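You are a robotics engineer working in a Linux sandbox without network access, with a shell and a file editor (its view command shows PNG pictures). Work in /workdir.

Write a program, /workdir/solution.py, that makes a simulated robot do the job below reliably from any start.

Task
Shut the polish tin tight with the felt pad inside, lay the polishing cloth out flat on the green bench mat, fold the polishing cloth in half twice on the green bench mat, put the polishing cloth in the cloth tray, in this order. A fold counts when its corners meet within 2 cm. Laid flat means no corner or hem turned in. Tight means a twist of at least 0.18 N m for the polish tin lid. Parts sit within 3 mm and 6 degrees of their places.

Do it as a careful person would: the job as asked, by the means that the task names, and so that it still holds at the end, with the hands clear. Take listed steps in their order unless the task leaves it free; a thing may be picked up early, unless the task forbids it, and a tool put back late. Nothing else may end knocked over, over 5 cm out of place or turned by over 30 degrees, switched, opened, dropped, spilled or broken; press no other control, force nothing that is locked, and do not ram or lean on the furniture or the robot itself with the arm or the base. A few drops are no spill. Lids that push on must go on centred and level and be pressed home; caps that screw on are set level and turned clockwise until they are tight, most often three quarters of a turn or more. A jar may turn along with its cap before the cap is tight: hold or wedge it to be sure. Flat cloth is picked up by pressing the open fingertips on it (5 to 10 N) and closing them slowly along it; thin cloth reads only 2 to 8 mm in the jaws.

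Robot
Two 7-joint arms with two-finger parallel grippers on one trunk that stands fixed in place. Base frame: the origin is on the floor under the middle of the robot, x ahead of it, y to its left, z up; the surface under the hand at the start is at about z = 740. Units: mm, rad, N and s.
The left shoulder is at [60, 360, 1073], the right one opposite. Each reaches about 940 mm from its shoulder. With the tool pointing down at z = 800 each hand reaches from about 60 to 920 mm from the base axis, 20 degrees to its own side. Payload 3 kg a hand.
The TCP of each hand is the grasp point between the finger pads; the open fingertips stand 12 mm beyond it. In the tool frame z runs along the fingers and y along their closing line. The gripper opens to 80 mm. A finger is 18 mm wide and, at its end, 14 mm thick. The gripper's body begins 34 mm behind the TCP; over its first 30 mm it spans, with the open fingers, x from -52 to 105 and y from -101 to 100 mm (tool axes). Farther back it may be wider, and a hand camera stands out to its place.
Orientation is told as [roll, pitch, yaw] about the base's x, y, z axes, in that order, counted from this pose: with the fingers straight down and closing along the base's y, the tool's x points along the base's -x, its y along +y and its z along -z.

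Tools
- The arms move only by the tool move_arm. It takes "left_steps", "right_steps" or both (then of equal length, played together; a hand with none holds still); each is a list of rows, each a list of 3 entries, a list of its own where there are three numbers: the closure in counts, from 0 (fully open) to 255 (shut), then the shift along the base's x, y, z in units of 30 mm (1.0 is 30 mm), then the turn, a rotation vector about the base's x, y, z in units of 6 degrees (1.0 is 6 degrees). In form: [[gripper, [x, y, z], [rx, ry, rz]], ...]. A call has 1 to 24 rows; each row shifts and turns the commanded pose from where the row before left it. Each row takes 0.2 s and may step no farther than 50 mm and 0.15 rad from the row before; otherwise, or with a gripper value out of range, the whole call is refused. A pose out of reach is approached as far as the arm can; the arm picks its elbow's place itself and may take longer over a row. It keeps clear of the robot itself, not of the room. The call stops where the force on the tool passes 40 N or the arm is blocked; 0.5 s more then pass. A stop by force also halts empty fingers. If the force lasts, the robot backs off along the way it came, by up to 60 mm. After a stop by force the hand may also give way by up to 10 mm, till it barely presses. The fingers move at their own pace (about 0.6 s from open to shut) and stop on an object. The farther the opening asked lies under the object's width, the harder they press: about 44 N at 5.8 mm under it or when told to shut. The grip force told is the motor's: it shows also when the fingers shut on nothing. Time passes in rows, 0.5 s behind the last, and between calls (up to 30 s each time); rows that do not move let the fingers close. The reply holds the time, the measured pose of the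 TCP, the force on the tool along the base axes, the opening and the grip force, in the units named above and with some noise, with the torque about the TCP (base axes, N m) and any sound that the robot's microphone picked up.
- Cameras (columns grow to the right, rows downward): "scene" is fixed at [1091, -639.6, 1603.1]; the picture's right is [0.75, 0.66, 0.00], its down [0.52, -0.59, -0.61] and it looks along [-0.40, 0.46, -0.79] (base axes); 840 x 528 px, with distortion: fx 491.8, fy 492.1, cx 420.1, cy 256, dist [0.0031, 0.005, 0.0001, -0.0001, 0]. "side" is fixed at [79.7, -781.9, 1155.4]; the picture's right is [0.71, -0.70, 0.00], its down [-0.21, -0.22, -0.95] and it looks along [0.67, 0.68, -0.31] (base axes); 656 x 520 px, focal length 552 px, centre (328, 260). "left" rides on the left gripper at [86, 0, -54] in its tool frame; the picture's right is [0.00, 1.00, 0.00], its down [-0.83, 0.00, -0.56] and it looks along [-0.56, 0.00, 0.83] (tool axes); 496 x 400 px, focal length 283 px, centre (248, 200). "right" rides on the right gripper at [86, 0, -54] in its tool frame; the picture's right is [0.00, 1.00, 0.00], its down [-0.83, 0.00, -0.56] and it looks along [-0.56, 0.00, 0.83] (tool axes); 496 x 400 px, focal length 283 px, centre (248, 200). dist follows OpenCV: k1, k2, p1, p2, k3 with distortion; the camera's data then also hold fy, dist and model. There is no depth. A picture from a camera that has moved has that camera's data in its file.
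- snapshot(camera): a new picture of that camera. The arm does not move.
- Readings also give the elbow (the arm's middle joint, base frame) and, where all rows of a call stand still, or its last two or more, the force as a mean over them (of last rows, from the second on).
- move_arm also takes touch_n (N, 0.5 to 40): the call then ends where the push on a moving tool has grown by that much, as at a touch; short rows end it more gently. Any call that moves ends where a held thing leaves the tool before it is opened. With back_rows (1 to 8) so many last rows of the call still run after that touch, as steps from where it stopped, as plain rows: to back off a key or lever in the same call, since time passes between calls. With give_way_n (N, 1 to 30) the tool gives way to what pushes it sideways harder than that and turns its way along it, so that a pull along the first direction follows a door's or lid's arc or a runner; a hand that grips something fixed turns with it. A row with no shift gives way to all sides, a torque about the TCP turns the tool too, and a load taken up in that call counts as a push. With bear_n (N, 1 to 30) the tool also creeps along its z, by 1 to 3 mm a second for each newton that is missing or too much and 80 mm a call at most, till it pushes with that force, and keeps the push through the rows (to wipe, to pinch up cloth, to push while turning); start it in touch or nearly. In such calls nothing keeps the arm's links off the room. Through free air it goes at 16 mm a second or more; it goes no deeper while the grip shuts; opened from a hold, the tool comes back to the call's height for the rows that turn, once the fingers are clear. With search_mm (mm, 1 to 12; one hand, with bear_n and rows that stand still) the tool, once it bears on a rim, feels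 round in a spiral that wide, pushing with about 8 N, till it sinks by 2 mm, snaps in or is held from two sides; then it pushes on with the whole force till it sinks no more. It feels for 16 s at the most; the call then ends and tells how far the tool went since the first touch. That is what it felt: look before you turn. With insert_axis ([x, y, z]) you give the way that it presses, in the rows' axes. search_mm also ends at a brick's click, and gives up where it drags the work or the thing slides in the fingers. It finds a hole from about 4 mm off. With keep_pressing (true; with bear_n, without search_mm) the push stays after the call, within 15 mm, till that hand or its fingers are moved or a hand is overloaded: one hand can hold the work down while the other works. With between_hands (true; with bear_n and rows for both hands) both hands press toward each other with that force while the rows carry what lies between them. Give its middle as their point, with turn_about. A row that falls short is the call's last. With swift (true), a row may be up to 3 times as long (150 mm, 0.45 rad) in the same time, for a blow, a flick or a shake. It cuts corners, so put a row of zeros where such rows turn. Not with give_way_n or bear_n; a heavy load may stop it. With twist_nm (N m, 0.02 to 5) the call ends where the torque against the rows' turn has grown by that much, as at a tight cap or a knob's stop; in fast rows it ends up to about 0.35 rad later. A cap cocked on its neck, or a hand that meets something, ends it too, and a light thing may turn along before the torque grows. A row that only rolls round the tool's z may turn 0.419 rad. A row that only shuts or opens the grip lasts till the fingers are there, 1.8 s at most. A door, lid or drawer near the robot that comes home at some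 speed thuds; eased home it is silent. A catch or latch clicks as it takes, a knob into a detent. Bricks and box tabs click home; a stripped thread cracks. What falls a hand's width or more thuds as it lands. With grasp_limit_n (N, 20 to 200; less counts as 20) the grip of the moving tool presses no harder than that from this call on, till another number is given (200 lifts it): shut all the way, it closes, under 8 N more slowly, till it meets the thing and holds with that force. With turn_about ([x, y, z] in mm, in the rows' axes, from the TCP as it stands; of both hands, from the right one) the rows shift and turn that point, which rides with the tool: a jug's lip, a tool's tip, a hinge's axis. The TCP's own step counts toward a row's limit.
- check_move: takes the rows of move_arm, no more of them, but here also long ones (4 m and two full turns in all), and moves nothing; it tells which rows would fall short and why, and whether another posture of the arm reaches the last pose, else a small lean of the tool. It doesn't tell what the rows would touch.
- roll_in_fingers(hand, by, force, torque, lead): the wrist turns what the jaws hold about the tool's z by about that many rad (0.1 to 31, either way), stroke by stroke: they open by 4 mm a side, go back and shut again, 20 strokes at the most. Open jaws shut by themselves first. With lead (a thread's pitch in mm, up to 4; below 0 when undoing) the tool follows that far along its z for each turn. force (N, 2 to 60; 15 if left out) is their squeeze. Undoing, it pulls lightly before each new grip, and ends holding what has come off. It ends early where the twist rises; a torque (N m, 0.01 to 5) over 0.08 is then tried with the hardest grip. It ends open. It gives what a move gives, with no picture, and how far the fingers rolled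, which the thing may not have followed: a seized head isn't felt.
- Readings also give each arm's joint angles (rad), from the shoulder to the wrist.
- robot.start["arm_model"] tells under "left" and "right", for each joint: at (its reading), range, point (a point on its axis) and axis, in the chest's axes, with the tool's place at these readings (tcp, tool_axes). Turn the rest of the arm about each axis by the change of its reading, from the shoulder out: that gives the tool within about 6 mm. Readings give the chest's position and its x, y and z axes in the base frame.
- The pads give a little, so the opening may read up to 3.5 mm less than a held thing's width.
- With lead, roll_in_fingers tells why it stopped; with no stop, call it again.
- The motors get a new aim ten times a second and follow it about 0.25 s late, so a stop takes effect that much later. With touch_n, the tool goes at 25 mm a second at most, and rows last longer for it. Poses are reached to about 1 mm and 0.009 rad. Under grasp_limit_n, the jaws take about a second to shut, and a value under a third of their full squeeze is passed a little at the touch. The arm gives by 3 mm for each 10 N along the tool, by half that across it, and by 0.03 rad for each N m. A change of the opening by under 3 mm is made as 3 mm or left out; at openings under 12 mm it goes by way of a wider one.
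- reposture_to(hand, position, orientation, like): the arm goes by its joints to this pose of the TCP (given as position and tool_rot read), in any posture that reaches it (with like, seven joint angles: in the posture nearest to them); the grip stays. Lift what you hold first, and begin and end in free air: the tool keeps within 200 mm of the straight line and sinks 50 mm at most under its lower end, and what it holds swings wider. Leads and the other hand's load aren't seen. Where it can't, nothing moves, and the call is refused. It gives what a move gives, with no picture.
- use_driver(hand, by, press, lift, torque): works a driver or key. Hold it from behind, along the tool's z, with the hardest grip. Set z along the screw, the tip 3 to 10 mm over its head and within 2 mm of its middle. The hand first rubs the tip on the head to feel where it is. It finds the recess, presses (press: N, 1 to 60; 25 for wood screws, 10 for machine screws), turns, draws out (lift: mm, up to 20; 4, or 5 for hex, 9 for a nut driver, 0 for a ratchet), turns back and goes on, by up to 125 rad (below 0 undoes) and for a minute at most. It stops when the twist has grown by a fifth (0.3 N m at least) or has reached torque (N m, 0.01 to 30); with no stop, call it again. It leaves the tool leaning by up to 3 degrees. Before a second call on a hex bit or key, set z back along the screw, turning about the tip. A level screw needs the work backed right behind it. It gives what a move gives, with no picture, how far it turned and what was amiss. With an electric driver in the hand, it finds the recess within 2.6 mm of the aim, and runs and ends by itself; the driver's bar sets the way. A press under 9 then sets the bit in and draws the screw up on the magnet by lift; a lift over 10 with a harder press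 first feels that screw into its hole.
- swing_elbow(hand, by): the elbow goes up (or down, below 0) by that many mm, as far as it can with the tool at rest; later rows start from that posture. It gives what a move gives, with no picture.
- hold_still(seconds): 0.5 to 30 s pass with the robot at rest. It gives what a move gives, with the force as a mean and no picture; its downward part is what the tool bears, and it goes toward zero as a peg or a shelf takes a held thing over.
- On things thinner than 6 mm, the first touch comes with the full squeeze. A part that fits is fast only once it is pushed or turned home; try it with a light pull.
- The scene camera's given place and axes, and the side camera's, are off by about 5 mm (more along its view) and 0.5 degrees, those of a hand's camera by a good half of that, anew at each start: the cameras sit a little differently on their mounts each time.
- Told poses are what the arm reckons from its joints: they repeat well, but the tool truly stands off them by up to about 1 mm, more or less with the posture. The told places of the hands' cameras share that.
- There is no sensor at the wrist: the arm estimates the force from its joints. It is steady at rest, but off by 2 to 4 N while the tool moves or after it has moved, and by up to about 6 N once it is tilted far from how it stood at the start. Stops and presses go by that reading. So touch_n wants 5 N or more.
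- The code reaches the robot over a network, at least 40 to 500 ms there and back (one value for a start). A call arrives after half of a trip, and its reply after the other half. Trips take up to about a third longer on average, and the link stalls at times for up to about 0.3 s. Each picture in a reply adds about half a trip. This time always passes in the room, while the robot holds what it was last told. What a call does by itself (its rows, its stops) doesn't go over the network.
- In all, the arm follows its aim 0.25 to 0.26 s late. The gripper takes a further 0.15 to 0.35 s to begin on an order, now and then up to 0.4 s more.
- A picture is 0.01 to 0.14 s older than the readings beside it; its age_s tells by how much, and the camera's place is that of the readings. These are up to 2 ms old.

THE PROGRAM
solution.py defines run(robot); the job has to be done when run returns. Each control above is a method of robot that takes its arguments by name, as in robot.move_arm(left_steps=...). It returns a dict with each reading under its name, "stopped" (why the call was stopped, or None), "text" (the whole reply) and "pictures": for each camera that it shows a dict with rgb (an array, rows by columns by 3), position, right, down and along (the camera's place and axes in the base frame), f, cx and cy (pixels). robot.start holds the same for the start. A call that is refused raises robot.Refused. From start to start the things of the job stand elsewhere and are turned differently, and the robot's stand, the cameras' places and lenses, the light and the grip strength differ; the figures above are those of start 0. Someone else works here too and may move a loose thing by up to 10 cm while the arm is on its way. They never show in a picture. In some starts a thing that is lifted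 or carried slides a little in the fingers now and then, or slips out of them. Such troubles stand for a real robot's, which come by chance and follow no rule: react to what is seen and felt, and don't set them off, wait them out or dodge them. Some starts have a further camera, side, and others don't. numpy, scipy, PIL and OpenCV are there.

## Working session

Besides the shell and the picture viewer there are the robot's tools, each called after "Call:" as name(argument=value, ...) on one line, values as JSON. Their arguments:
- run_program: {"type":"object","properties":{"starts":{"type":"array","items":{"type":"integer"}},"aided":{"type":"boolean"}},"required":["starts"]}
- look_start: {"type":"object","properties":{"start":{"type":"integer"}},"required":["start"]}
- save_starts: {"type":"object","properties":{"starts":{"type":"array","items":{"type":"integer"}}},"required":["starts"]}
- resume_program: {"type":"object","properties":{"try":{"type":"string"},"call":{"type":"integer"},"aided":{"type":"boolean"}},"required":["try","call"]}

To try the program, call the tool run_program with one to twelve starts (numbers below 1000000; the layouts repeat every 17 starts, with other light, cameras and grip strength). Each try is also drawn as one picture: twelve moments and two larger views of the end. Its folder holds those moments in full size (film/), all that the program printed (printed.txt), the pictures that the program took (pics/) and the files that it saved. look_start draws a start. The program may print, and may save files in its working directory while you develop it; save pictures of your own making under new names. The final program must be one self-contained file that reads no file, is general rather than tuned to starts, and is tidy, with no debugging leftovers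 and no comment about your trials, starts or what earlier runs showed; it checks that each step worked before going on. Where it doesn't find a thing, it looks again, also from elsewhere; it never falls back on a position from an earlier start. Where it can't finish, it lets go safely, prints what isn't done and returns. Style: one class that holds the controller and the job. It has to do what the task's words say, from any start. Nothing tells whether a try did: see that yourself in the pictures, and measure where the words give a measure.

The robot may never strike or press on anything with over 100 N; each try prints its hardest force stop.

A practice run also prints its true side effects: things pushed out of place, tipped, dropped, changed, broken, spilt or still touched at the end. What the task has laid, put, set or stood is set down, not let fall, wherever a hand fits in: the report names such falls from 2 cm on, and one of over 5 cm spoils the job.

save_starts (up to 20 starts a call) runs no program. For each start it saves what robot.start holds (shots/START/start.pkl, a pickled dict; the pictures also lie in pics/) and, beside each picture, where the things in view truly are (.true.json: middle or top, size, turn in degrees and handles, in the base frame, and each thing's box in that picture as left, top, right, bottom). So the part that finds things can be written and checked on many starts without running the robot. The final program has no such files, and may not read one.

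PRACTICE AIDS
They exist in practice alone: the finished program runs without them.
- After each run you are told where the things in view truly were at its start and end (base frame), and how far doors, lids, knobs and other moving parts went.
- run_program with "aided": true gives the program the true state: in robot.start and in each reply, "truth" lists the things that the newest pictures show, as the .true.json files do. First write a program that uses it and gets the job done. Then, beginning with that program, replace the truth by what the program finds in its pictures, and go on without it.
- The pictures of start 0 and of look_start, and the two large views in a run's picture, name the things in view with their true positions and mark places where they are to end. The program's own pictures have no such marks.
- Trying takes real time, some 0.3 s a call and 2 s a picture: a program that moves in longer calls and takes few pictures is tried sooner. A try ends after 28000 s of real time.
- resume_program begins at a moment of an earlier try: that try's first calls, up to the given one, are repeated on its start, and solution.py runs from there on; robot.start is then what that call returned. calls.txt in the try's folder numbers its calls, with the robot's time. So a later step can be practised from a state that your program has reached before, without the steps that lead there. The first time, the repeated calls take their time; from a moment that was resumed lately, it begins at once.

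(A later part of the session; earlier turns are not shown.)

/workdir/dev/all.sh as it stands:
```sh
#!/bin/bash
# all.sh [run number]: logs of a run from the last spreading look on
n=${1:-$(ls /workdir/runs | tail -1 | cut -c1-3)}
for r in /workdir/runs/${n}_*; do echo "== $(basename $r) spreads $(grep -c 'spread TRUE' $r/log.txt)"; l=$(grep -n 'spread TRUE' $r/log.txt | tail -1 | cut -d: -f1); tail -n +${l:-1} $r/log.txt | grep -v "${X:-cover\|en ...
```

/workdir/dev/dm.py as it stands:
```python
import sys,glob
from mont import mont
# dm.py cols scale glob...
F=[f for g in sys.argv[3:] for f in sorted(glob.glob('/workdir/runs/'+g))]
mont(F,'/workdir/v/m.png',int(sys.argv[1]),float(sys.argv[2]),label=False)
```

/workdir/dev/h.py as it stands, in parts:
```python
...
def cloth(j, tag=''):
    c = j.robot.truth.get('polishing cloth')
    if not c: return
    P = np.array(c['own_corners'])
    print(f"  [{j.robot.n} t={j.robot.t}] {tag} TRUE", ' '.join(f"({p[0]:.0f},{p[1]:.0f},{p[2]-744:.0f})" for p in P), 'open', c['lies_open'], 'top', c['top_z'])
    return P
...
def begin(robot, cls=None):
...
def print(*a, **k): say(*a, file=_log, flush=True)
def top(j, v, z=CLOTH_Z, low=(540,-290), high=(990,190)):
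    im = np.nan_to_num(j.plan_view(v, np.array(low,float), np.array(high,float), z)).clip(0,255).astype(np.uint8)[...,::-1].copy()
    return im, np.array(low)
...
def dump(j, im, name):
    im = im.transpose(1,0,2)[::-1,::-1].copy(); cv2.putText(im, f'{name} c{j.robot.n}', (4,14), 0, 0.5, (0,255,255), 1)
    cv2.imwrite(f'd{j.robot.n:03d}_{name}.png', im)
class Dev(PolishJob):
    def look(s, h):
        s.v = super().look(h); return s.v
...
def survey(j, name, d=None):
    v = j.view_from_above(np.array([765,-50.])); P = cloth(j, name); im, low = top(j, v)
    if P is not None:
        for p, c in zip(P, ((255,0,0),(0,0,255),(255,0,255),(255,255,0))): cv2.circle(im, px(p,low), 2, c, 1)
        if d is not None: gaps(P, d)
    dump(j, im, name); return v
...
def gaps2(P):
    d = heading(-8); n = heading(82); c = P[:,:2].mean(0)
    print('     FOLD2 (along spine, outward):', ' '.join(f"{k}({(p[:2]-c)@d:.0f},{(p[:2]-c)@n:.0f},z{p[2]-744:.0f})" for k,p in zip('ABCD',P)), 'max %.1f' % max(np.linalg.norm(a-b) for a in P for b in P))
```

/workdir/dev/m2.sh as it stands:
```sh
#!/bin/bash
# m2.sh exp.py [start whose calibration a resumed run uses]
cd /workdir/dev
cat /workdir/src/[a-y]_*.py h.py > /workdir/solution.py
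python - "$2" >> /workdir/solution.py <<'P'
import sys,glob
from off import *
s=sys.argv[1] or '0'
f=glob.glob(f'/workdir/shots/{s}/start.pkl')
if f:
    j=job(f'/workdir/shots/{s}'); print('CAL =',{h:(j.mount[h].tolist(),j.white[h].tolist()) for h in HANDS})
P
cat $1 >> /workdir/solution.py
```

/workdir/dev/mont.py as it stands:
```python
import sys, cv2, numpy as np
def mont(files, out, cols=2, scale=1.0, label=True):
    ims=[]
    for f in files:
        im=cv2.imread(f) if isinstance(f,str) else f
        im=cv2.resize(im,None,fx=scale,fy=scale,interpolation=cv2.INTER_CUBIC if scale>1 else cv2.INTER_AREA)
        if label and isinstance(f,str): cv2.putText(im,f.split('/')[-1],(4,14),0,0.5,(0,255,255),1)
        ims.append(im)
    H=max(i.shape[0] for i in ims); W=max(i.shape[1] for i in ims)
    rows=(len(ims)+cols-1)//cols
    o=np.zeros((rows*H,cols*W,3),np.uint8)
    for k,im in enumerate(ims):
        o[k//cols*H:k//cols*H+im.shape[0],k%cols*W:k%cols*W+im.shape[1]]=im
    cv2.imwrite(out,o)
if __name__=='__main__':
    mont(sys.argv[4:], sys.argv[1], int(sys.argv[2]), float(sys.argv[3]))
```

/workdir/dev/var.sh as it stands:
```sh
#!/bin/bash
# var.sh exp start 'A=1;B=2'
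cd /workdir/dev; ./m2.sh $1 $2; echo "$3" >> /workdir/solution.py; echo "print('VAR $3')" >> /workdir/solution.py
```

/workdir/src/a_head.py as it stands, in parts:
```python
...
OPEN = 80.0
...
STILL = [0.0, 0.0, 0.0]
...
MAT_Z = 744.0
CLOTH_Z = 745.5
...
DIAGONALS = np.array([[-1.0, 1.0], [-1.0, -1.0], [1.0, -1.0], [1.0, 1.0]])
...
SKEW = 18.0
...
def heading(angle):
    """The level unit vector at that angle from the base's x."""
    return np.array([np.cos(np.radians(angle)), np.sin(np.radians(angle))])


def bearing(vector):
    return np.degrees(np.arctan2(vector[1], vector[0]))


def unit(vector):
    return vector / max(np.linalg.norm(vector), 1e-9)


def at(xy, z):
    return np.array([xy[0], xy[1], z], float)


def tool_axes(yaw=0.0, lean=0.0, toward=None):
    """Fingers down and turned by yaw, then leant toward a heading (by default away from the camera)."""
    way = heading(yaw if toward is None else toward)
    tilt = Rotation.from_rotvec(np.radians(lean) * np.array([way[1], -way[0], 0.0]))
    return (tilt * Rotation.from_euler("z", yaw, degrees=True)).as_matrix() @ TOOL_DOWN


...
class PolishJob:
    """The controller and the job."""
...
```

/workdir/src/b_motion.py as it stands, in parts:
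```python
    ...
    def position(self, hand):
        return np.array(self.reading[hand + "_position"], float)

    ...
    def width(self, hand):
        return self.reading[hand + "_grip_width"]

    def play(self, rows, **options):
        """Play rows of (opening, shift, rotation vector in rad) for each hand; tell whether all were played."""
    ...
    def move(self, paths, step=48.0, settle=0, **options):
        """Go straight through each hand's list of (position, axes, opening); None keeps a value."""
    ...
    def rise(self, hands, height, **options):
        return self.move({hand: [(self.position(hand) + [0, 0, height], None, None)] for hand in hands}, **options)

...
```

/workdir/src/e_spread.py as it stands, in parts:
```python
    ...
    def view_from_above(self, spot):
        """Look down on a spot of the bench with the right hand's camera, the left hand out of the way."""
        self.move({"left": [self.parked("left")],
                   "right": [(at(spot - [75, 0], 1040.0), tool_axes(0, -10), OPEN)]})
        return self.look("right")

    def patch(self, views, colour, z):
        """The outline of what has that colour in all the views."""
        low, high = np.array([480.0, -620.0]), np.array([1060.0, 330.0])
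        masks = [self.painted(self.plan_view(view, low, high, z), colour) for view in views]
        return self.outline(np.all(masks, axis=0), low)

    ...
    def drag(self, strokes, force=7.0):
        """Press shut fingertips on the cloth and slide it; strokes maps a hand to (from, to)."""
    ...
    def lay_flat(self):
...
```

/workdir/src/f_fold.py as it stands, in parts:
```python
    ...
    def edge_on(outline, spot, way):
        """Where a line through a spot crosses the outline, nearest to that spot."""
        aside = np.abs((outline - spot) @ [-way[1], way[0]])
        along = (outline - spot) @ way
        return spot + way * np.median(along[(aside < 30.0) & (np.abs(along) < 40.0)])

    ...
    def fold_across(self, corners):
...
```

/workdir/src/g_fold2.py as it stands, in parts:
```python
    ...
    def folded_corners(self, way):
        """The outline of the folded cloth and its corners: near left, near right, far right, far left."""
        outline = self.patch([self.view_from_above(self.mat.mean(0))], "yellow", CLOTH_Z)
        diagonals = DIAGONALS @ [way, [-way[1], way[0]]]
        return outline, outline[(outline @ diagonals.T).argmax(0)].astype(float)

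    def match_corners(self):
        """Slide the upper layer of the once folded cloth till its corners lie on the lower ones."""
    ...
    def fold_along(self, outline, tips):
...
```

```bash
cd /workdir/dev; cat > e61.py <<'E'
def run(robot):
    j = begin(robot, Dev)
    o=j.patch([j.view_from_above(np.array([765,-50.]))],'green',MAT_Z); j.mat=np.array([o.min(0),o.max(0)],float)
    c=j.lay_flat(); F=j.fold_across(c)
    j.fold_along(*j.match_corners()); survey(j,'fold2'); gaps2(cloth(j))
E
./var.sh e61.py 0 'INSET=5.0'; ls; cat disc.py; cat off.py; cat e32.py | head -40
```

```text
all.sh
base.py
cal.py
col.py
disc.py
dm.py
ds.pkl
ds.py
ds2.py
ds3.py
e1.py
e10.py
e11.py
e12.py
e13.py
e14.py
e15.py
e16.py
e17.py
e18.py
e19.py
e2.py
e20.py
e21.py
e22.py
e23.py
e24.py
e25.py
e26.py
e27.py
e28.py
e29.py
e3.py
e30.py
e31.py
e32.py
e33.py
e34.py
e35.py
e36.py
e37.py
e38.py
e39.py
e4.py
e40.py
e41.py
e42.py
e43.py
e44.py
e45.py
e46.py
e47.py
e48.py
e49.py
e5.py
e50.py
e51.py
e52.py
e53.py
e54.py
e55.py
e56.py
e57.py
e58.py
e59.py
e6.py
e60.py
e61.py
e7.py
e8.py
e9.py
h.py
last.sh
lastn.sh
m2.sh
mix.py
mk.sh
mont.py
off.py
show.py
tops.sh
var.sh
vis.py
from cal import *
import sys
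def cam(p,e):
    A=np.array([p['right'],p['down'],p['along']]); R=A.T@AX
    return dict(rgb=p['rgb'],o=np.array(p['position'])+R@e[:3],A=AX@Rot.from_rotvec(e[3:]).as_matrix().T@R.T)
def sample(c,P,im):
    d=(P-c['o'])@c['A'].T; u=(np.array([247.5,199.5])+283.1*d[...,:2]/d[...,2:]).astype(np.float32)
    return cv2.remap(im,u[...,0],u[...,1],cv2.INTER_LINEAR,borderMode=cv2.BORDER_REPLICATE)
def polar(c,ctr,z,rr,im,n=72):
    a=np.linspace(0,2*np.pi,n,endpoint=False); D=np.stack([np.cos(a),np.sin(a)],1)
    P=ctr+D[:,None]*rr[None,:,None]
    return sample(c,np.dstack([P,np.full(P.shape[:2],z)]),im),D
def refine(c,ctr,z,r):
    G=cv2.GaussianBlur(c['rgb'].astype(np.float32).mean(2),(0,0),0.7)
    for span in (3,1.6):
        rr=r+np.arange(-span,span+.01,0.1); v,D=polar(c,ctr,z,rr,G); g=-np.gradient(v,axis=1)
        w=np.clip(g-0.6*g.max(1,keepdims=True),0,None)+1e-9; Q=ctr+D*((w*rr).sum(1)/w.sum(1))[:,None]
        s=least_squares(lambda x:np.linalg.norm(Q-x[:2],axis=1)-x[2],[*ctr,r],loss='cauchy',f_scale=0.3); ctr,r=s.x[:2],s.x[2]
    return ctr,r,np.median(abs(s.fun))
if __name__=='__main__':
  for g in ([8.8,7.5,-7,9],[8.4,7.1,-7,9],[9.3,8,-7.2,9]):
    E={}; off=[]
    for s in range(12):
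        st=pickle.load(open(f'../runs/053_start{s}/start.pkl','rb'))
        e,u,sc=edges(st['pictures']['left']['rgb'],80,g); e=fit(u,80,g,e).x
        for h in ('left','right'): off.append(np.array(st['pictures'][h]['position'])-st[h+'_position'])
        for t,n,z,r in (('pad','felt pad',752,21),('lid','polish tin lid',752,28.5),('tin','polish tin',780,26)):
            for view in (t,'survey'):
                d=pickle.load(open(f'../runs/053_start{s}/{view}.pkl','rb')); T=d['truth']; T=T['things'] if isinstance(T,dict) else T
                tr=np.array([x for x in T if x['name']==n][0]['centre'][:2])
                c=cam(d['pic'],e); ctr,rad,res=refine(c,tr,z,r); ctr,rad,res=refine(c,ctr,z,r)
                E.setdefault((t,view),[]).append([*(ctr-tr),rad,res])
    for k,v in E.items(): v=np.array(v); print(k,v.mean(0).round(2),v.std(0).round(2))
    print(np.mean(off,0),np.std(off,0))
import sys,pickle,glob,time; sys.path.insert(0,'/workdir/dev')
import numpy as np, cv2
from mont import mont
exec(''.join(open(f).read() for f in sorted(glob.glob('/workdir/src/[a-y]_*.py'))))
class Fake:
    def __init__(s,start): s.start=start
    def snapshot(s,camera): return {'pictures':{camera:s.pic}}
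def job(run):
    st=pickle.load(open(run+'/start.pkl','rb')); r=Fake(st); j=PolishJob(r)
    for h in HANDS: assert j.calibrate(h,st['pictures'][h])
    return j
def view(j,run,tag,h):
    d=pickle.load(open(f'{run}/{tag}.pkl','rb')); j.robot.pic=d['pic']; T=d['truth']; T=T['things'] if isinstance(T,dict) else T
    return j.look(h), {x['name']:x for x in T}
import json,re,os
def pic(f):
    p=json.load(open(f[:-4]+'.json')); p['rgb']=cv2.imread(f)[...,::-1].copy(); return p
def job2(run):
    st={'left_grip_width':80.,'right_grip_width':80.}; j=PolishJob(Fake(st))
    for h in HANDS: assert j.calibrate(h,pic(f'{run}/pics/000_{h}.png'))
    return j
def look(j,f):
    j.robot.pic=pic(f); return j.look('left' if 'left' in os.path.basename(f) else 'right')
def run(robot):
    b = B(robot); b.quiet=True
    phi=18; d=u2(-phi); n=u2(90-phi)
    o=np.array([684,-187.])-n[:2]*6
    T={'right':(o,n[:2],-phi,5)}
    b.go(right=([690,-170,850],ori(-phi),cnt(40)))
    b.snap('right')
    rep=rake(b,T,40,8,rows=4)
    print(rep['right_position'],rep['right_grip_width'],rep['right_finger_force'])
    b.snap('right')
    p=b.pos('right')
    b.go(right=[(p+[0,-5,30],ori(-phi),255),([710,-200,825],ori(-phi),255)],step=15)
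    b.snap('right'); show(b,'side')
    b.go(right=[([750,-280,835],ori(-5),255),([765,-350,830],ori(),255)],step=15)
    show(b,'side')
    b.go(right=[([765,-430,795],ori(),255),([765,-472,768],ori(),255)],step=15)
    show(b,'side'); b.snap('right')
    unrake(b,{'right':(o,np.array([0,1.]),0,0)},30,z=766)
    b.go(right=([690,-415,1000],ori(0,-10),None))
    show(b,'scene'); b.snap('side')
```

Call:
run_program(starts=[7,8,9,10,11,12], aided=true)

```text
start 7: the program ran to its end; ended at 195 s after 94 calls; force stops 0; side effects: none; picture: runs/077_start7/film.png
truly, at the start (base frame, mm): polish tin middle [677.0, 254.0, 760.0], turned -60.0 degrees; felt pad middle [742.0, 377.0, 746.0], turned -62.0 degrees; polish tin lid middle [825.0, 229.0, 746.0], turned -93.0 degrees; polishing cloth middle [765.0, -29.0, 759.0], its own corners [[660.0, 30.0, 745.0], [696.0, -147.0, 745.0], [853.0, -96.0, 745.0], [822.0, 88.0, 745.0]], 33% lying open; green bench mat top [765.0, -50.0, 744.0], turned -90.0 degrees; cloth tray top [765.0, -415.0, 744.0], turned -90.0 degrees; cloth tray middle [765.0, -415.0, 755.0], turned -90.0 degrees
truly, at the end (base frame, mm): polish tin middle [677.0, 254.0, 760.0], turned -60.0 degrees; felt pad middle [742.0, 377.0, 746.0], turned -62.0 degrees; polish tin lid middle [825.0, 229.0, 746.0], turned -93.0 degrees; polishing cloth middle [671.0, -99.0, 758.0], its own corners [[583.0, -26.0, 746.0], [612.0, -39.0, 745.0], [587.0, -29.0, 745.0], [602.0, -25.0, 746.0]], 24% lying open; green bench mat top [765.0, -50.0, 744.0], turned -90.0 degrees; cloth tray top [765.0, -415.0, 744.0], turned -90.0 degrees

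start 8: the program ran to its end; ended at 219 s after 118 calls; force stops 0; side effects: none; picture: runs/077_start8/film.png
truly, at the start (base frame, mm): polish tin middle [643.0, 227.0, 760.0], turned -96.0 degrees; felt pad middle [763.0, 354.0, 746.0], turned -60.0 degrees; polish tin lid middle [762.0, 238.0, 746.0], turned -73.0 degrees; polishing cloth middle [765.0, -29.0, 759.0], its own corners [[660.0, 30.0, 745.0], [696.0, -147.0, 745.0], [853.0, -96.0, 745.0], [822.0, 88.0, 745.0]], 33% lying open; green bench mat top [765.0, -50.0, 744.0], turned -90.0 degrees; cloth tray top [765.0, -415.0, 744.0], turned -90.0 degrees; cloth tray middle [765.0, -415.0, 755.0], turned -90.0 degrees
truly, at the end (base frame, mm): polish tin middle [643.0, 227.0, 760.0], turned -96.0 degrees; felt pad middle [763.0, 354.0, 746.0], turned -60.0 degrees; polish tin lid middle [762.0, 238.0, 746.0], turned -73.0 degrees; polishing cloth middle [731.0, -44.0, 747.0], its own corners [[715.0, 148.0, 747.0], [602.0, -175.0, 746.0], [606.0, -178.0, 745.0], [719.0, 143.0, 745.0]], 50% lying open; green bench mat top [765.0, -50.0, 744.0], turned -90.0 degrees; cloth tray top [765.0, -415.0, 744.0], turned -90.0 degrees

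start 9: the program ran to its end; ended at 222 s after 119 calls; force stops 1, the hardest at 40 N; side effects: none; picture: runs/077_start9/film.png
truly, at the start (base frame, mm): polish tin middle [662.0, 237.0, 760.0], turned -115.0 degrees; felt pad middle [740.0, 241.0, 746.0], turned -95.0 degrees; polish tin lid middle [840.0, 257.0, 746.0], turned -87.0 degrees; polishing cloth middle [765.0, -29.0, 759.0], its own corners [[660.0, 30.0, 745.0], [696.0, -147.0, 745.0], [853.0, -96.0, 745.0], [822.0, 88.0, 745.0]], 33% lying open; green bench mat top [765.0, -50.0, 744.0], turned -90.0 degrees; cloth tray top [765.0, -415.0, 744.0], turned -90.0 degrees; cloth tray middle [765.0, -415.0, 755.0], turned -90.0 degrees; scrap tray middle [735.0, 890.0, 757.0], turned -90.0 degrees
truly, at the end (base frame, mm): polish tin middle [662.0, 237.0, 760.0], turned -115.0 degrees; felt pad middle [740.0, 241.0, 746.0], turned -95.0 degrees; polish tin lid middle [840.0, 257.0, 746.0], turned -87.0 degrees; polishing cloth middle [668.0, -104.0, 754.0], its own corners [[566.0, -42.0, 746.0], [591.0, -52.0, 745.0], [577.0, -41.0, 745.0], [586.0, -36.0, 746.0]], 25% lying open; green bench mat top [765.0, -50.0, 744.0], turned -90.0 degrees; cloth tray top [765.0, -415.0, 744.0], turned -90.0 degrees

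start 10: the program ran to its end; ended at 198 s after 101 calls; force stops 0; side effects: none; picture: runs/077_start10/film.png
truly, at the start (base frame, mm): polish tin middle [641.0, 261.0, 760.0], turned -126.0 degrees; felt pad middle [688.0, 371.0, 746.0], turned -117.0 degrees; polish tin lid middle [797.0, 219.0, 746.0], turned -83.0 degrees; polishing cloth middle [765.0, -29.0, 759.0], its own corners [[660.0, 30.0, 745.0], [696.0, -147.0, 745.0], [853.0, -96.0, 745.0], [822.0, 88.0, 745.0]], 33% lying open; green bench mat top [765.0, -50.0, 744.0], turned -90.0 degrees; cloth tray top [765.0, -415.0, 744.0], turned -90.0 degrees; cloth tray middle [765.0, -415.0, 755.0], turned -90.0 degrees
truly, at the end (base frame, mm): polish tin middle [641.0, 261.0, 760.0], turned -126.0 degrees; felt pad middle [688.0, 371.0, 746.0], turned -117.0 degrees; polish tin lid middle [893.0, 229.0, 746.0], turned -81.0 degrees; polishing cloth middle [734.0, -43.0, 746.0], its own corners [[717.0, 147.0, 747.0], [601.0, -172.0, 746.0], [604.0, -175.0, 745.0], [721.0, 142.0, 745.0]], 52% lying open; green bench mat top [765.0, -50.0, 744.0], turned -90.0 degrees; cloth tray top [765.0, -415.0, 744.0], turned -90.0 degrees

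start 11: the program ran to its end; ended at 201 s after 101 calls; force stops 0; side effects: none; picture: runs/077_start11/film.png
truly, at the start (base frame, mm): polish tin middle [745.0, 230.0, 760.0], turned -119.0 degrees; felt pad middle [833.0, 360.0, 746.0], turned -63.0 degrees; polish tin lid middle [849.0, 232.0, 746.0], turned -77.0 degrees; polishing cloth middle [765.0, -29.0, 759.0], its own corners [[660.0, 30.0, 745.0], [696.0, -147.0, 745.0], [853.0, -97.0, 745.0], [822.0, 87.0, 745.0]], 33% lying open; green bench mat top [765.0, -50.0, 744.0], turned -90.0 degrees; cloth tray top [765.0, -415.0, 744.0], turned -90.0 degrees
truly, at the end (base frame, mm): polish tin middle [674.0, 295.0, 760.0], turned -121.0 degrees; felt pad middle [833.0, 360.0, 746.0], turned -63.0 degrees; polish tin lid middle [849.0, 232.0, 746.0], turned -77.0 degrees; polishing cloth middle [695.0, -127.0, 751.0], its own corners [[622.0, -26.0, 747.0], [642.0, -41.0, 745.0], [635.0, -41.0, 745.0], [624.0, -31.0, 746.0]], 27% lying open; green bench mat top [765.0, -50.0, 744.0], turned -90.0 degrees; cloth tray top [765.0, -415.0, 744.0], turned -90.0 degrees

start 12: the program ran to its end; ended at 195 s after 101 calls; force stops 0; side effects: none; picture: runs/077_start12/film.png
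truly, at the start (base frame, mm): polish tin middle [654.0, 242.0, 760.0], turned -108.0 degrees; felt pad middle [736.0, 303.0, 746.0], turned -108.0 degrees; polish tin lid middle [850.0, 252.0, 746.0], turned -105.0 degrees; polishing cloth middle [765.0, -29.0, 759.0], its own corners [[660.0, 30.0, 745.0], [696.0, -147.0, 745.0], [853.0, -97.0, 745.0], [822.0, 87.0, 745.0]], 33% lying open; green bench mat top [765.0, -50.0, 744.0], turned -90.0 degrees; cloth tray top [765.0, -415.0, 744.0], turned -90.0 degrees; cloth tray middle [765.0, -415.0, 755.0], turned -90.0 degrees
truly, at the end (base frame, mm): polish tin middle [654.0, 242.0, 760.0], turned -108.0 degrees; felt pad middle [736.0, 303.0, 746.0], turned -108.0 degrees; polish tin lid middle [850.0, 252.0, 746.0], turned -105.0 degrees; polishing cloth middle [666.0, -103.0, 760.0], its own corners [[573.0, -34.0, 747.0], [623.0, -43.0, 745.0], [597.0, -33.0, 745.0], [590.0, -32.0, 747.0]], 23% lying open; green bench mat top [765.0, -50.0, 744.0], turned -90.0 degrees; cloth tray top [765.0, -415.0, 744.0], turned -90.0 degrees
```

```bash
cd /workdir/dev; X='cover\|ends \|]  TRUE\|tips\|folded TRUE\|edges' ./all.sh; python dm.py 3 0.8 "077_*/d*fold2.png"
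```

```text
== 077_start10 spreads 11
  [60 t=122.2] spread TRUE (570,140,1) (574,-201,1) (909,-205,1) (908,129,1) open 1.0 top 760.0
  pinch True [('left', 2.3), ('right', 2.7)]
  [69] HANG A(-30,-0,z36) B(310,-1,z34) C(319,-0,z37) D(-22,9,z35)
     top-bottom (inward, leftward): left [-2.4 10.8] right [-6.3  9.5] max all 352
  match aside 9.249999999999998 short {'left': 0.0, 'right': 0.0}
     top-bottom (inward, leftward): left [-3.4  4.1] right [-5.   2.6] max all 344
  match aside 3.75 short {'left': 0.0, 'right': np.float64(-5.1698897664644505)}
  [91] stop=None ('l', [660.7, -12.6, 764.9], [-1.4, -0.1, 1.2], 47.9) ('r', [808.0, -69.4, 780.9], [-0.3, 0.2, -0.8], 47.9) right hand OOR: row 1 (row 1: the arm is stre
  [92] stop=None ('l', [660.9, -12.5, 760.1], [-1.3, 0.7, 4.5], 47.9) ('r', [807.2, -69.4, 770.3], [-0.5, -0.3, 0.3], 47.9) right hand OOR: row 3 (row 3: the arm is stret
  pinch False [('left', 0.0), ('right', 0.0)]
  [95] HANG A(-3,168,z3) B(2,-171,z2) C(6,-173,z1) D(2,165,z1)
  [101 t=197.8] fold2 TRUE (717,147,3) (601,-172,2) (604,-175,1) (721,142,1) open 0.52 top 761.0
     FOLD2 (along spine, outward): A(33,168,z3) B(-37,-164,z2) C(-34,-167,z1) D(38,163,z1) max 341.3
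== 077_start11 spreads 11
  [60 t=116.4] spread TRUE (566,138,1) (573,-202,1) (911,-205,1) (907,129,1) open 1.0 top 761.0
  pinch True [('left', 2.9), ('right', 2.8)]
  [69] HANG A(-26,-10,z38) B(313,-8,z35) C(323,-3,z36) D(-17,-1,z38)
     top-bottom (inward, leftward): left [-3.4 10.5] right [-4.   9.2] max all 352
  match aside 11.500000000000002 short {'left': 0.0, 'right': 0.0}
     top-bottom (inward, leftward): left [-3.1  3.2] right [-3.1  3.2] max all 344
  match aside 4.249999999999999 short {'left': 0.0, 'right': 0.0}
  pinch True [('left', 3.4), ('right', 8.6)]
  [95] HANG A(8,22,z29) B(18,-0,z34) C(11,5,z38) D(10,8,z31)
  [101 t=200.2] fold2 TRUE (622,-26,3) (642,-41,1) (635,-41,1) (624,-31,2) open 0.27 top 783.0
     FOLD2 (along spine, outward): A(-10,7,z3) B(12,-5,z1) C(5,-6,z1) D(-7,3,z2) max 25.1
== 077_start12 spreads 11
  [60 t=119.8] spread TRUE (569,141,1) (574,-201,1) (910,-206,1) (907,128,1) open 0.99 top 761.0
  pinch True [('left', 2.8), ('right', 3.2)]
  [69] HANG A(-32,-9,z38) B(307,-9,z33) C(317,-6,z33) D(-22,6,z39)
     top-bottom (inward, leftward): left [-4.9 15.2] right [-2.4 10.8] max all 353
  match aside 12.5 short {'left': np.float64(-1.4931334735352948), 'right': np.float64(-0.6874040633749701)}
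     top-bottom (inward, leftward): left [-7.6  3.9] right [-1.  -0.3] max all 342
  match aside 0.0 short {'left': 0.0, 'right': 0.0}
  pinch False [('left', 6.2), ('right', 0.0)]
  [95] HANG A(-29,30,z38) B(-13,-7,z37) C(-18,2,z31) D(-23,13,z35)
  [101 t=194.9] fold2 TRUE (573,-34,3) (623,-43,1) (597,-33,1) (590,-32,3) open 0.23 top 792.0
     FOLD2 (along spine, outward): A(-23,-2,z3) B(28,-4,z1) C(1,3,z1) D(-6,3,z3) max 50.8
== 077_start7 spreads 8
  [45 t=93.5] spread TRUE (571,142,1) (572,-200,1) (910,-199,1) (910,130,1) open 0.99 top 762.0
  pinch True [('left', 2.5), ('right', 2.3)]
  [54] HANG A(-29,-7,z37) B(310,6,z33) C(318,8,z35) D(-21,2,z36)
     top-bottom (inward, leftward): left [-5.3  9.8] right [-4.7  7.9] max all 350
  match aside 8.75 short {'left': np.float64(-0.10299007755986622), 'right': 0.0}
     top-bottom (inward, leftward): left [-4.1  6. ] right [-4.7  4.8] max all 346
  match aside 5.25 short {'left': 0.0, 'right': 0.0}
     top-bottom (inward, leftward): left [-5.3  3.5] right [-3.8  1.9] max all 344
  match aside 0.0 short {'left': 0.0, 'right': np.float64(-1.9150790444887207)}
  [85] stop=None ('l', [656.8, -15.9, 760.6], [0.5, -0.2, 4.4], 47.8) ('r', [804.2, -68.8, 758.4], [-0.5, -1.0, 2.8], 47.5) right hand OOR: row 6 (row 6: the arm is stret
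  pinch False [('left', 6.1), ('right', 0.0)]
  [88] HANG A(-22,17,z35) B(-20,-8,z39) C(-21,-3,z31) D(-20,0,z33)
  [94 t=194.4] fold2 TRUE (583,-26,2) (612,-39,1) (587,-29,1) (602,-25,2) open 0.24 top 787.0
     FOLD2 (along spine, outward): A(-13,2,z2) B(17,-7,z1) C(-9,-1,z1) D(5,6,z2) max 31.8
== 077_start8 spreads 14
  [77 t=147.8] spread TRUE (570,140,1) (576,-200,1) (912,-200,4) (910,130,1) open 0.99 top 763.0
  pinch True [('left', 2.4), ('right', 2.4)]
  [86] HANG A(-29,-9,z38) B(308,1,z33) C(316,8,z38) D(-22,11,z37)
     top-bottom (inward, leftward): left [-5.9  8.6] right [-5.3  6.7] max all 349
  match aside 9.5 short {'left': 0.0, 'right': 0.0}
     top-bottom (inward, leftward): left [-5.3  3.5] right [-5.   2.6] max all 344
  match aside 4.25 short {'left': 0.0, 'right': np.float64(-2.430117081381752)}
  [109] stop=None ('l', [659.3, -11.7, 760.7], [0.1, 0.0, 3.4], 47.9) ('r', [804.6, -70.0, 758.8], [-0.4, -0.4, 5.3], 47.6) right hand OOR: row 3 (row 3: the arm is stret
  pinch False [('left', 0.0), ('right', 0.0)]
  [112] HANG A(-4,169,z3) B(7,-173,z2) C(11,-175,z1) D(1,165,z1)
  [118 t=218.7] fold2 TRUE (715,148,3) (602,-175,2) (606,-178,1) (719,143,1) open 0.5 top 783.0
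     FOLD2 (along spine, outward): A(31,169,z3) B(-36,-166,z2) C(-31,-169,z1) D(36,165,z1) max 343.7
== 077_start9 spreads 12
  [65 t=124.2] spread TRUE (571,141,1) (575,-200,1) (912,-204,1) (910,131,1) open 1.0 top 758.0
  pinch True [('left', 2.5), ('right', 2.5)]
  [74] HANG A(-26,-17,z37) B(313,-5,z38) C(330,-6,z59) D(-6,-2,z33)
     top-bottom (inward, leftward): left [-3.7 17.7] right [-12.2  18.1] max all 360
  match aside 22.5 short {'left': np.float64(-0.2941052907289077), 'right': 0.0}
     top-bottom (inward, leftward): left [-4.4  7. ] right [-18.3   7.7] max all 350
  match aside 8.500000000000002 short {'left': 0.0, 'right': np.float64(-6.616953392284358)}
     top-bottom (inward, leftward): left [-6.6  1. ] right [-16.4   2. ] max all 344
  match aside 3.75 short {'left': 0.0, 'right': np.float64(-7.3641671405198394)}
  [109] stop=None ('l', [664.9, -35.0, 765.3], [1.9, -1.2, 2.5], 47.6) ('r', [811.4, -82.4, 773.2], [-0.4, -1.5, 2.6], 48.0) right hand OOR: row 1 (row 1: the arm is stre
  [110] stop=None ('l', [666.0, -35.2, 760.5], [2.8, 1.2, 7.8], 3.7) ('r', [810.4, -83.3, 764.0], [-2.5, -0.9, 2.9], 0.0) right hand OOR: row 7 (row 7: the arm is stretch
  pinch False [('left', 3.7), ('right', 0.0)]
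  [113] HANG A(-51,-16,z47) B(-34,-50,z51) C(-39,-44,z42) D(-27,-27,z37)
  [119 t=222.0] fold2 TRUE (566,-42,2) (591,-52,1) (577,-41,1) (586,-36,2) open 0.25 top 776.0
     FOLD2 (along spine, outward): A(-14,-1,z2) B(12,-8,z1) C(-3,1,z1) D(5,8,z2) max 26.9
```

View /workdir/v/m.png

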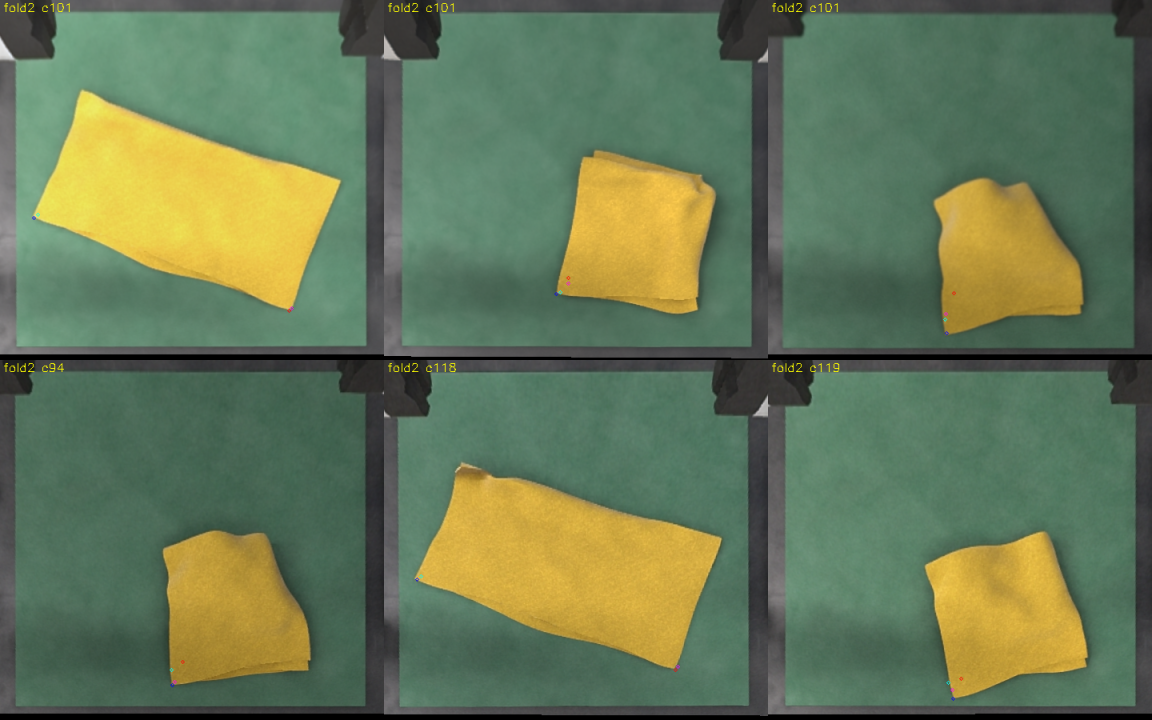

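```bash
cd /workdir/dev; for i in $(seq 5 50); do echo "e$i: $(grep -o 'def [a-z_0-9]*\|[a-z_0-9]*(' e$i.py | grep -v 'print\|range\|array\|zip\|run\|B(\|snap\|show\|go(\|ori\|cnt\|pos(\|u2\|round\|norm' | awk '!s[$0]++' | tr -d '(' | tr '\n' ' ' | cut -c1-100)"; done; grep -n -A16 'def rake\|def unrake' base.py | cut -c1-200; ls ../runs | awk -F_ '{print $1}' | uniq -c | awk '{printf "%s:%s ",$2,$1}'
```

```text
e5:  pinch 
e6:  def both dict both 
e7:  drag overview 
e8:  pinch2 def both dict def path path both overview 
e9:  drag2 overview cloth pinch2 def both dict def path path both 
e10:  mean cloth sign drag2 overview 
e11:  drag2 overview 
e12:  pinch3 def both dict path both overview 
e13:  press corners tolist def ramp mean ramp raw cloth overview 
e14:  corners mean press def both dict path both overview 
e15:  press 
e16:  press overview 
e17:  rake lift 
e18:  rake overview 
e19:  rake lift cloth unrake 
e20:  corners tolist press raw cloth 
e21:  corners mean press def both reaching path both linspace overview 
e22:  def two two chk replace 
e23:  corners tolist nip lift cloth 
e24:  nip min path pair 
e25:  def at pair path at cloth overview 
e26:  corners tolist press cloth lift 
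e27:  corners mean press def both reaching path both linspace overview 
e28:  press def both path both overview 
e29:  press lift 
e30:  press def both path both overview 
e31:  def both path both overview 
e32:  rake unrake 
e33:  thing def st items in raw st 
e34:  def st thing items in raw st 
e35:  def st thing items in st raw 
e36:  def st thing items in raw st 
e37:  def st thing raw st 
e38:  def st thing raw st 
e39:  drags overview 
e40:  peek 
e41:  drags overview 
e42:  drags overview 
e43:  drags overview cloth 
e44:  dump dict items open thing reaching time 
e45:  begin view_from_above patch cloth min max argmax argmin inside drag move parked tool_axes look keep
e46:  begin patch view_from_above min max lay_flat 
e47:  begin lay_flat 
e48:  begin patch view_from_above cloth corner mean fold_across heading survey move parked at tool_axes s
e49: 2 def lay_over  shot cloth carry pair position width move rise begin patch view_from_above corner me
e50: 2 def pinch  move at items play position width shot cloth rise def lay_over super lay_over begin pat
148:def rake(b, T, w=60, force=8, rows=8, keep=1.0, z0=765, **kw):
149-    """T: hand -> (outer finger inner-face xy, unit dir (outer->inner), yaw, tilt deg). inner finger stays."""
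150-    P = {}; tail = {}
151-    for h,(o,d,yaw,tilt) in T.items():
152-        d = np.array(d,float); o = np.array(o,float)
153-        R = ori(yaw, tilt, np.degrees(np.arctan2(d[1],d[0])))
154-        P[h] = (o+d*w/2-R[:2,2]*12, R)
155-        sh = [*(d*keep*w/2/rows/30), 0]
156-        tail[h] = [[cnt(w*(1-(i+1)/rows)), sh, Z] for i in range(rows)]
157-    return press(b, P, w, force, tail, **kw)
158-def lift(b, hs, dz=50): b.go(**{h: (b.pos(h)+[0,0,dz],None,255) for h in hs}, step=15, tag='lift')
159:def unrake(b, T, w, rows=4, z=766):
160-    b.go(**{h: (b.pos(h)*[1,1,0]+[0,0,z],None,None) for h in T}, step=15)
161-    b.raw(**{h+'_steps': [[cnt(w*(i+1)/rows), [*(-np.array(T[h][1])*w/2/rows/30),0], Z] for i in range(rows)]+[[cnt(w),Z,Z]]*2 for h in T})
162-    b.go(**{h: (b.pos(h)+[0,0,45],None,None) for h in T})
163-def chk(b, **T):
164-    rows = {}
165-    for h, W in T.items():
166-        p, R = b.pos(h), b.rot(h); rr = []
167-        for q, Q in W:
168-            rr.append([128, ((np.array(q)-p)/30).tolist(), (Rot.from_matrix(Q@R.T).as_rotvec()/np.radians(6)).tolist()]); p, R = np.array(q,float), Q
169-        rows[h+'_steps'] = rr
170-    return b.r.check_move(**rows)
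171-def u2(a): return np.array([np.cos(np.radians(a)), np.sin(np.radians(a)), 0.])
172-def nip(b, T, s=18, w=64, force=6, **kw):
173-    """T: hand -> (corner xy, inward deg, lean); camera outward"""
174-    P = {}
175-    for h,(c,a,lean) in T.items():
002:1 003:1 004:1 005:1 006:1 007:1 008:1 009:1 010:1 011:1 012:1 013:1 014:1 015:1 016:1 017:1 018:1 019:1 020:1 021:1 022:1 023:1 024:1 025:1 026:1 027:1 028:1 029:1 030:1 031:1 032:1 033:1 034:1 035:1 036:1 037:1 038:1 039:1 040:1 041:1 042:1 043:1 044:1 045:1 046:1 047:1 048:1 049:1 050:1 051:1 052:1 053:12 054:6 055:3 056:3 057:1 058:6 059:1 060:1 061:1 062:1 063:1 064:1 065:1 066:1 067:1 068:6 069:6 070:1 071:1 072:1 073:1 074:1 075:1 076:1 077:6 
```

```bash
cd /workdir/runs; for r in 06[1-9]* 07*; do if grep -q FOLD2 $r/log.txt 2>/dev/null; then echo "$r $(grep VAR $r/log.txt) $(grep 'pinch' $r/log.txt | tail -1 | sed 's/[^0-9. ]//g')"; grep HANG $r/log.txt | tail -1 | cut -c8-; grep FOLD2 $r/log.txt | head -1| cut -c35-; fi; done; cat ../dev/e58.py
```

```text
063_start3    10 159.1   6961313 6051522 6061611 7071281  0.46  784.0
 A(5,21,z39) B(-2,-13,z49) C(-3,-10,z37) D(1,1,z39) max 35.9
064_start3    10 158.4   7021343 6071582 6091711 7101321  0.47  787.0
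 A(-49,154,z37) B(-64,142,z34) C(27,-170,z1) D(86,-126,z3) max 334.7
066_start3    10 158.6   7041363 6071552 6081631 7091301  0.46  786.0
 A(-18,4,z4) B(10,-4,z1) C(6,-2,z2) D(2,3,z4) max 28.3
068_start1      724.5  96.6 736.8 110.3 791.9 0.0  738.2 104.6 701.7 48.5 850.3 0.0
HANG A(-187,-191,z21) B(-11,19,z3) C(11,13,z1) D(-186,-134,z-3)
 A(-111,102,z21) B(86,-89,z3) C(79,-110,z1) D(-54,97,z-3) max 285.5
068_start2      725.1  57.3 738.7  72.2 792.1 0.0  739.3  66.  699.8 82.9 855.6 0.0
 HANG A(-172,-193,z1) B(-7,15,z5) C(17,14,z1) D(-192,-173,z-3)
 A(-99,94,z1) B(90,-91,z5) C(87,-115,z1) D(-78,112,z-3) max 280.5
068_start4      726.7  87.3 737.7 100.3 790.6 0.0  740.8  95.5 702.  60.2 850.6 0.0
 HANG A(-151,-180,z3) B(-2,12,z5) C(9,14,z1) D(-177,-124,z-1)
 A(-105,78,z3) B(76,-84,z5) C(76,-95,z1) D(-47,101,z-1) max 250.7
068_start5      729.6  93.  741.6 107.  796.1 0.0  743.2 101.5 705.2 51.9 853.  0.0
 HANG A(-194,-175,z19) B(-13,19,z5) C(11,17,z1) D(-173,-143,z-2)
 A(-96,110,z19) B(82,-86,z5) C(79,-110,z1) D(-65,87,z-2) max 281.2
068_start6      718.4  66.9 732.7  83.8 784.7 0.0  735.6  76.3 698.2 70.8 848.4 0.0
 HANG A(-209,-193,z-3) B(-2,18,z3) C(17,17,z1) D(-221,-154,z-3)
 A(-108,113,z-3) B(89,-108,z3) C(86,-127,z1) D(-68,122,z-3) max 308.2
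069_start0      661.4 19.2 662.4 19.8 760.5 3.1  802.8 73.8 803.5 74.4 758.9 7.6
 HANG A(7,14,z30) B(10,-17,z31) C(17,-7,z28) D(11,5,z26)
 A(-12,6,z1) B(6,-9,z1) C(11,-3,z2) D(-5,7,z1) max 24.2
069_start1      658.9 15.3 661.  16.1 759.7 2.7  798.8 66.4 799.4 66.5 758.3 7.2
 HANG A(-1,16,z27) B(3,-8,z29) C(-1,-6,z26) D(3,6,z27)
 A(-6,6,z6) B(3,-9,z1) C(2,-1,z2) D(1,4,z4) max 17.8
069_start2      654.4 17.9 655.7 18.1 760.2 2.8  794.3 69.5 794.7 69.8 758.1 7.8
 HANG A(29,30,z20) B(19,-25,z28) C(10,-13,z31) D(13,15,z30)
 A(3,21,z2) B(5,-11,z1) C(-3,-11,z2) D(-6,1,z2) max 32.6
069_start4      657.6 16.4 658.8 17.2 760.4 3.8  800.5 70.5 799.4 70.1 758.6 7.6
 HANG A(10,11,z31) B(5,-10,z32) C(12,-8,z28) D(4,3,z26)
 A(-7,4,z4) B(4,-10,z1) C(5,0,z2) D(-3,5,z3) max 17.7
069_start6      656.  16.3 658.1 16.4 761.3 3.8  795.7 67.2 795.3 67.8 758.1 8.4
 HANG A(-4,26,z31) B(4,-5,z31) C(-1,-2,z27) D(-1,20,z29)
 A(-7,5,z6) B(6,-9,z1) C(3,1,z2) D(-2,3,z4) max 19.3
071_start2       2.6  7.6
HANG A(17,43,z28) B(14,-18,z33) C(6,-2,z38) D(6,-1,z31)
 A(-3,14,z1) B(11,-7,z1) C(7,-8,z2) D(-16,2,z1) max 29.1
072_start2 VAR INSET=5.0   11 230.5   6931313 6021603 5991621 6991271  0.48  765.0
HANG A(-4,30,z36) B(3,-6,z36) C(-4,-5,z29) D(4,19,z32)
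 A(-10,4,z5) B(8,-7,z1) C(-1,-1,z3) D(3,4,z3) max 22.4
073_start2 VAR INSET=26.0   11 235.7   7201323 6141823 6021881 7141341  0.49  783.0
HANG A(72,22,z15) B(120,-29,z3) C(104,-61,z1) D(72,52,z1)
 A(-39,21,z13) B(40,-6,z10) C(15,-48,z1) D(-16,33,z3) max 88.6
074_start2  
 A(0,14,z1) B(5,-7,z1) C(9,-9,z3) D(-14,2,z1) max 26.2
075_start2 VAR INSET=11.0;FORCE=8   18 245.5   6931313 5951662 5951671 6961241  0.49  764.0
HANG A(-39,-30,z37) B(-47,-55,z49) C(-52,-45,z45) D(-39,-34,z41)
 A(-23,0,z1) B(18,-2,z1) C(2,2,z1) D(2,1,z2) max 40.8
076_start2 VAR INSET=11.0;FORCE=16   18 240.1   7061312 6061613 6051661 6991231  0.46  783.0
HANG A(14,23,z32) B(15,-3,z39) C(-1,-0,z48) D(-3,6,z34)
 A(3,15,z2) B(13,-5,z1) C(-4,-19,z1) D(-12,10,z1) max 34.8
077_start10 VAR INSET=5.0      0.0  0.0
HANG A(-3,168,z3) B(2,-171,z2) C(6,-173,z1) D(2,165,z1)
 A(33,168,z3) B(-37,-164,z2) C(-34,-167,z1) D(38,163,z1) max 341.3
077_start11 VAR INSET=5.0      3.4  8.6
HANG A(8,22,z29) B(18,-0,z34) C(11,5,z38) D(10,8,z31)
 A(-10,7,z3) B(12,-5,z1) C(5,-6,z1) D(-7,3,z2) max 25.1
077_start12 VAR INSET=5.0      6.2  0.0
HANG A(-29,30,z38) B(-13,-7,z37) C(-18,2,z31) D(-23,13,z35)
 A(-23,-2,z3) B(28,-4,z1) C(1,3,z1) D(-6,3,z3) max 50.8
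077_start7 VAR INSET=5.0      6.1  0.0
HANG A(-22,17,z35) B(-20,-8,z39) C(-21,-3,z31) D(-20,0,z33)
 A(-13,2,z2) B(17,-7,z1) C(-9,-1,z1) D(5,6,z2) max 31.8
077_start8 VAR INSET=5.0      0.0  0.0
 HANG A(-4,169,z3) B(7,-173,z2) C(11,-175,z1) D(1,165,z1)
 A(31,169,z3) B(-36,-166,z2) C(-31,-169,z1) D(36,165,z1) max 343.7
077_start9 VAR INSET=5.0      3.7  0.0
 HANG A(-51,-16,z47) B(-34,-50,z51) C(-39,-44,z42) D(-27,-27,z37)
 A(-14,-1,z2) B(12,-8,z1) C(-3,1,z1) D(5,8,z2) max 26.9
class D2(Dev):
    def pinch(s, grips, opening):
        ok = super().pinch(grips, opening); shot(s,'left','p'); shot(s,'right','p'); cloth(s,'pinched'); return ok
    def lay_over(s,*a,**k):
        print('  widths', [s.width(h) for h in HANDS]); shot(s,'right','up'); return super().lay_over(*a,**k)
def run(robot):
    j = begin(robot, D2); j.mat=np.array([[552,-267],[979,168.]])
    j.fold_along(*PolishJob.folded_corners(j,heading(-SKEW))); survey(j,'fold2'); gaps2(cloth(j))
```

```bash
cd /workdir/dev; sed -n '78,92p' ../runs/077_start10/calls.txt | cut -c1-100; cat > e62.py <<'E'
def ends(j, v, way):
    o = j.patch([v], 'yellow', CLOTH_Z); dg = DIAGONALS @ [way, [-way[1], way[0]]]
    return o, o[(o @ dg.T).argmax(0)].astype(float)
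def run(robot):
    j = begin(robot, Dev); j.mat=np.array([[552,-267],[979,168.]])
    for n,(F, inset, w, mode) in enumerate(VARS):
        o, tips = PolishJob.folded_corners(j, heading(-SKEW))
        side = unit(tips[3]-tips[2]); way = np.array([side[1], -side[0]]); back = j.edge_on(o, tips[2:].mean(0), way) - inset*way
        L0 = np.linalg.norm(tips[3]-tips[2])
        ax = tool_axes(bearing(way)+180, -4.0); spot = back - 0.8*way
        eye = (at(back - 300*way, 960.), tool_axes(bearing(way), 22), OPEN)
        j.move({'left':[eye], 'right':[(at(spot, 800.), ax, w)]})
        j.move({'right':[(at(spot, 764.), ax, w)]})
        t0 = ends(j, j.look('left'), way)[1]
        rows = [(w, STILL, STILL)]*8
        kw = dict(bear_n=F, insert_axis=[0,0,-1], grasp_limit_n=200)
        if mode == 'fast': rows += [(0.0, STILL, STILL)]
        if mode == 'limit': rows += [(0.0, STILL, STILL)]; kw['grasp_limit_n'] = 40
        if mode == 'steps': rows += [(x, STILL, STILL) for x in np.arange(w-6, 14, -6.)] + [(0.0, STILL, STILL)]
        j.play({'right': rows}, **kw); r = j.reading; f = r['right_force']; m = np.array(r['right_moment'][:2]) @ way; p = j.position('right')
        j.play({'right': [(0.0, [0,0,1.5], STILL)]*2 + [(0.0, STILL, STILL)]*4})
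        v = j.look('left'); t1 = ends(j, v, way)[1]; g = j.position('right')[:2]
        d0 = np.linalg.norm(t0[[3,2]]-g, axis=1); d1 = np.linalg.norm(t1[[3,2]]-g, axis=1)
        print(n, (F, inset, w, mode), 'L %.0f' % L0, 'before', d0, 'gathered', d0-d1, 'w', j.width('right'), 'F', f, 'm %.2f' % m, 'z', p[2], 'side %.1f' % ((g-spot)@side))
        im, low = top(j, v); dump(j, im, f'p{n}')
        j.move({'right':[(at(g, 766.), None, None), (None, None, w)]}, settle=2); j.rise(['right'], 60)
        o, tips = PolishJob.folded_corners(j, way); L = np.linalg.norm(tips[3]-tips[2]); im, low = top(j, j.va)
        if n < 2: dump(j, im, f'r{n}')
        if L < L0 - 3:
            a, b = tips[3] - 25*side - 14*way, tips[2] + 25*side - 14*way; e = (L0-L)/2 + 3
            j.drag({'left': (a, a+e*side), 'right': (b, b-e*side)})
        print('     released L %.0f' % L)
E
./var.sh e62.py 10 'INSET=5;VARS=[(8,12,48,"fast"),(8,5,48,"fast"),(15,12,48,"fast"),(15,5,48,"fast"),(15,12,48,"steps"),(8,12,48,"steps"),(8,20,48,"fast")]'
```

```text
78 156.5 s snapshot
79 159.0 s move_arm
80 161.3 s move_arm
81 162.3 s move_arm
82 164.1 s move_arm
83 164.2 s snapshot
84 167.4 s move_arm
85 167.5 s snapshot
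86 167.7 s snapshot
87 170.1 s move_arm
88 170.2 s snapshot
89 175.2 s move_arm
90 176.5 s move_arm
91 177.6 s move_arm
92 178.8 s move_arm
```

Call:
resume_program(try="077_start10", call=88, aided=true)

```text
start 10: the program ran to its end; ended at 362 s after 93 calls; force stops 0; side effects: none; picture: runs/078_start10/film.png
truly, at the start (base frame, mm): polish tin middle [641.0, 261.0, 760.0], turned -126.0 degrees; felt pad middle [688.0, 371.0, 746.0], turned -117.0 degrees; polish tin lid middle [797.0, 219.0, 746.0], turned -83.0 degrees; polishing cloth middle [765.0, -29.0, 759.0], its own corners [[660.0, 30.0, 745.0], [696.0, -147.0, 745.0], [853.0, -96.0, 745.0], [822.0, 88.0, 745.0]], 33% lying open; green bench mat top [765.0, -50.0, 744.0], turned -90.0 degrees; cloth tray top [765.0, -415.0, 744.0], turned -90.0 degrees; cloth tray middle [765.0, -415.0, 755.0], turned -90.0 degrees
truly, at the end (base frame, mm): polish tin middle [641.0, 261.0, 760.0], turned -126.0 degrees; felt pad middle [688.0, 371.0, 746.0], turned -117.0 degrees; polish tin lid middle [893.0, 229.0, 746.0], turned -81.0 degrees; polishing cloth middle [749.0, -35.0, 747.0], its own corners [[708.0, 152.0, 746.0], [636.0, -177.0, 746.0], [637.0, -180.0, 745.0], [723.0, 141.0, 745.0]], 50% lying open; green bench mat top [765.0, -50.0, 744.0], turned -90.0 degrees; cloth tray top [765.0, -415.0, 744.0], turned -90.0 degrees; cloth tray middle [765.0, -415.0, 755.0], turned -90.0 degrees
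```

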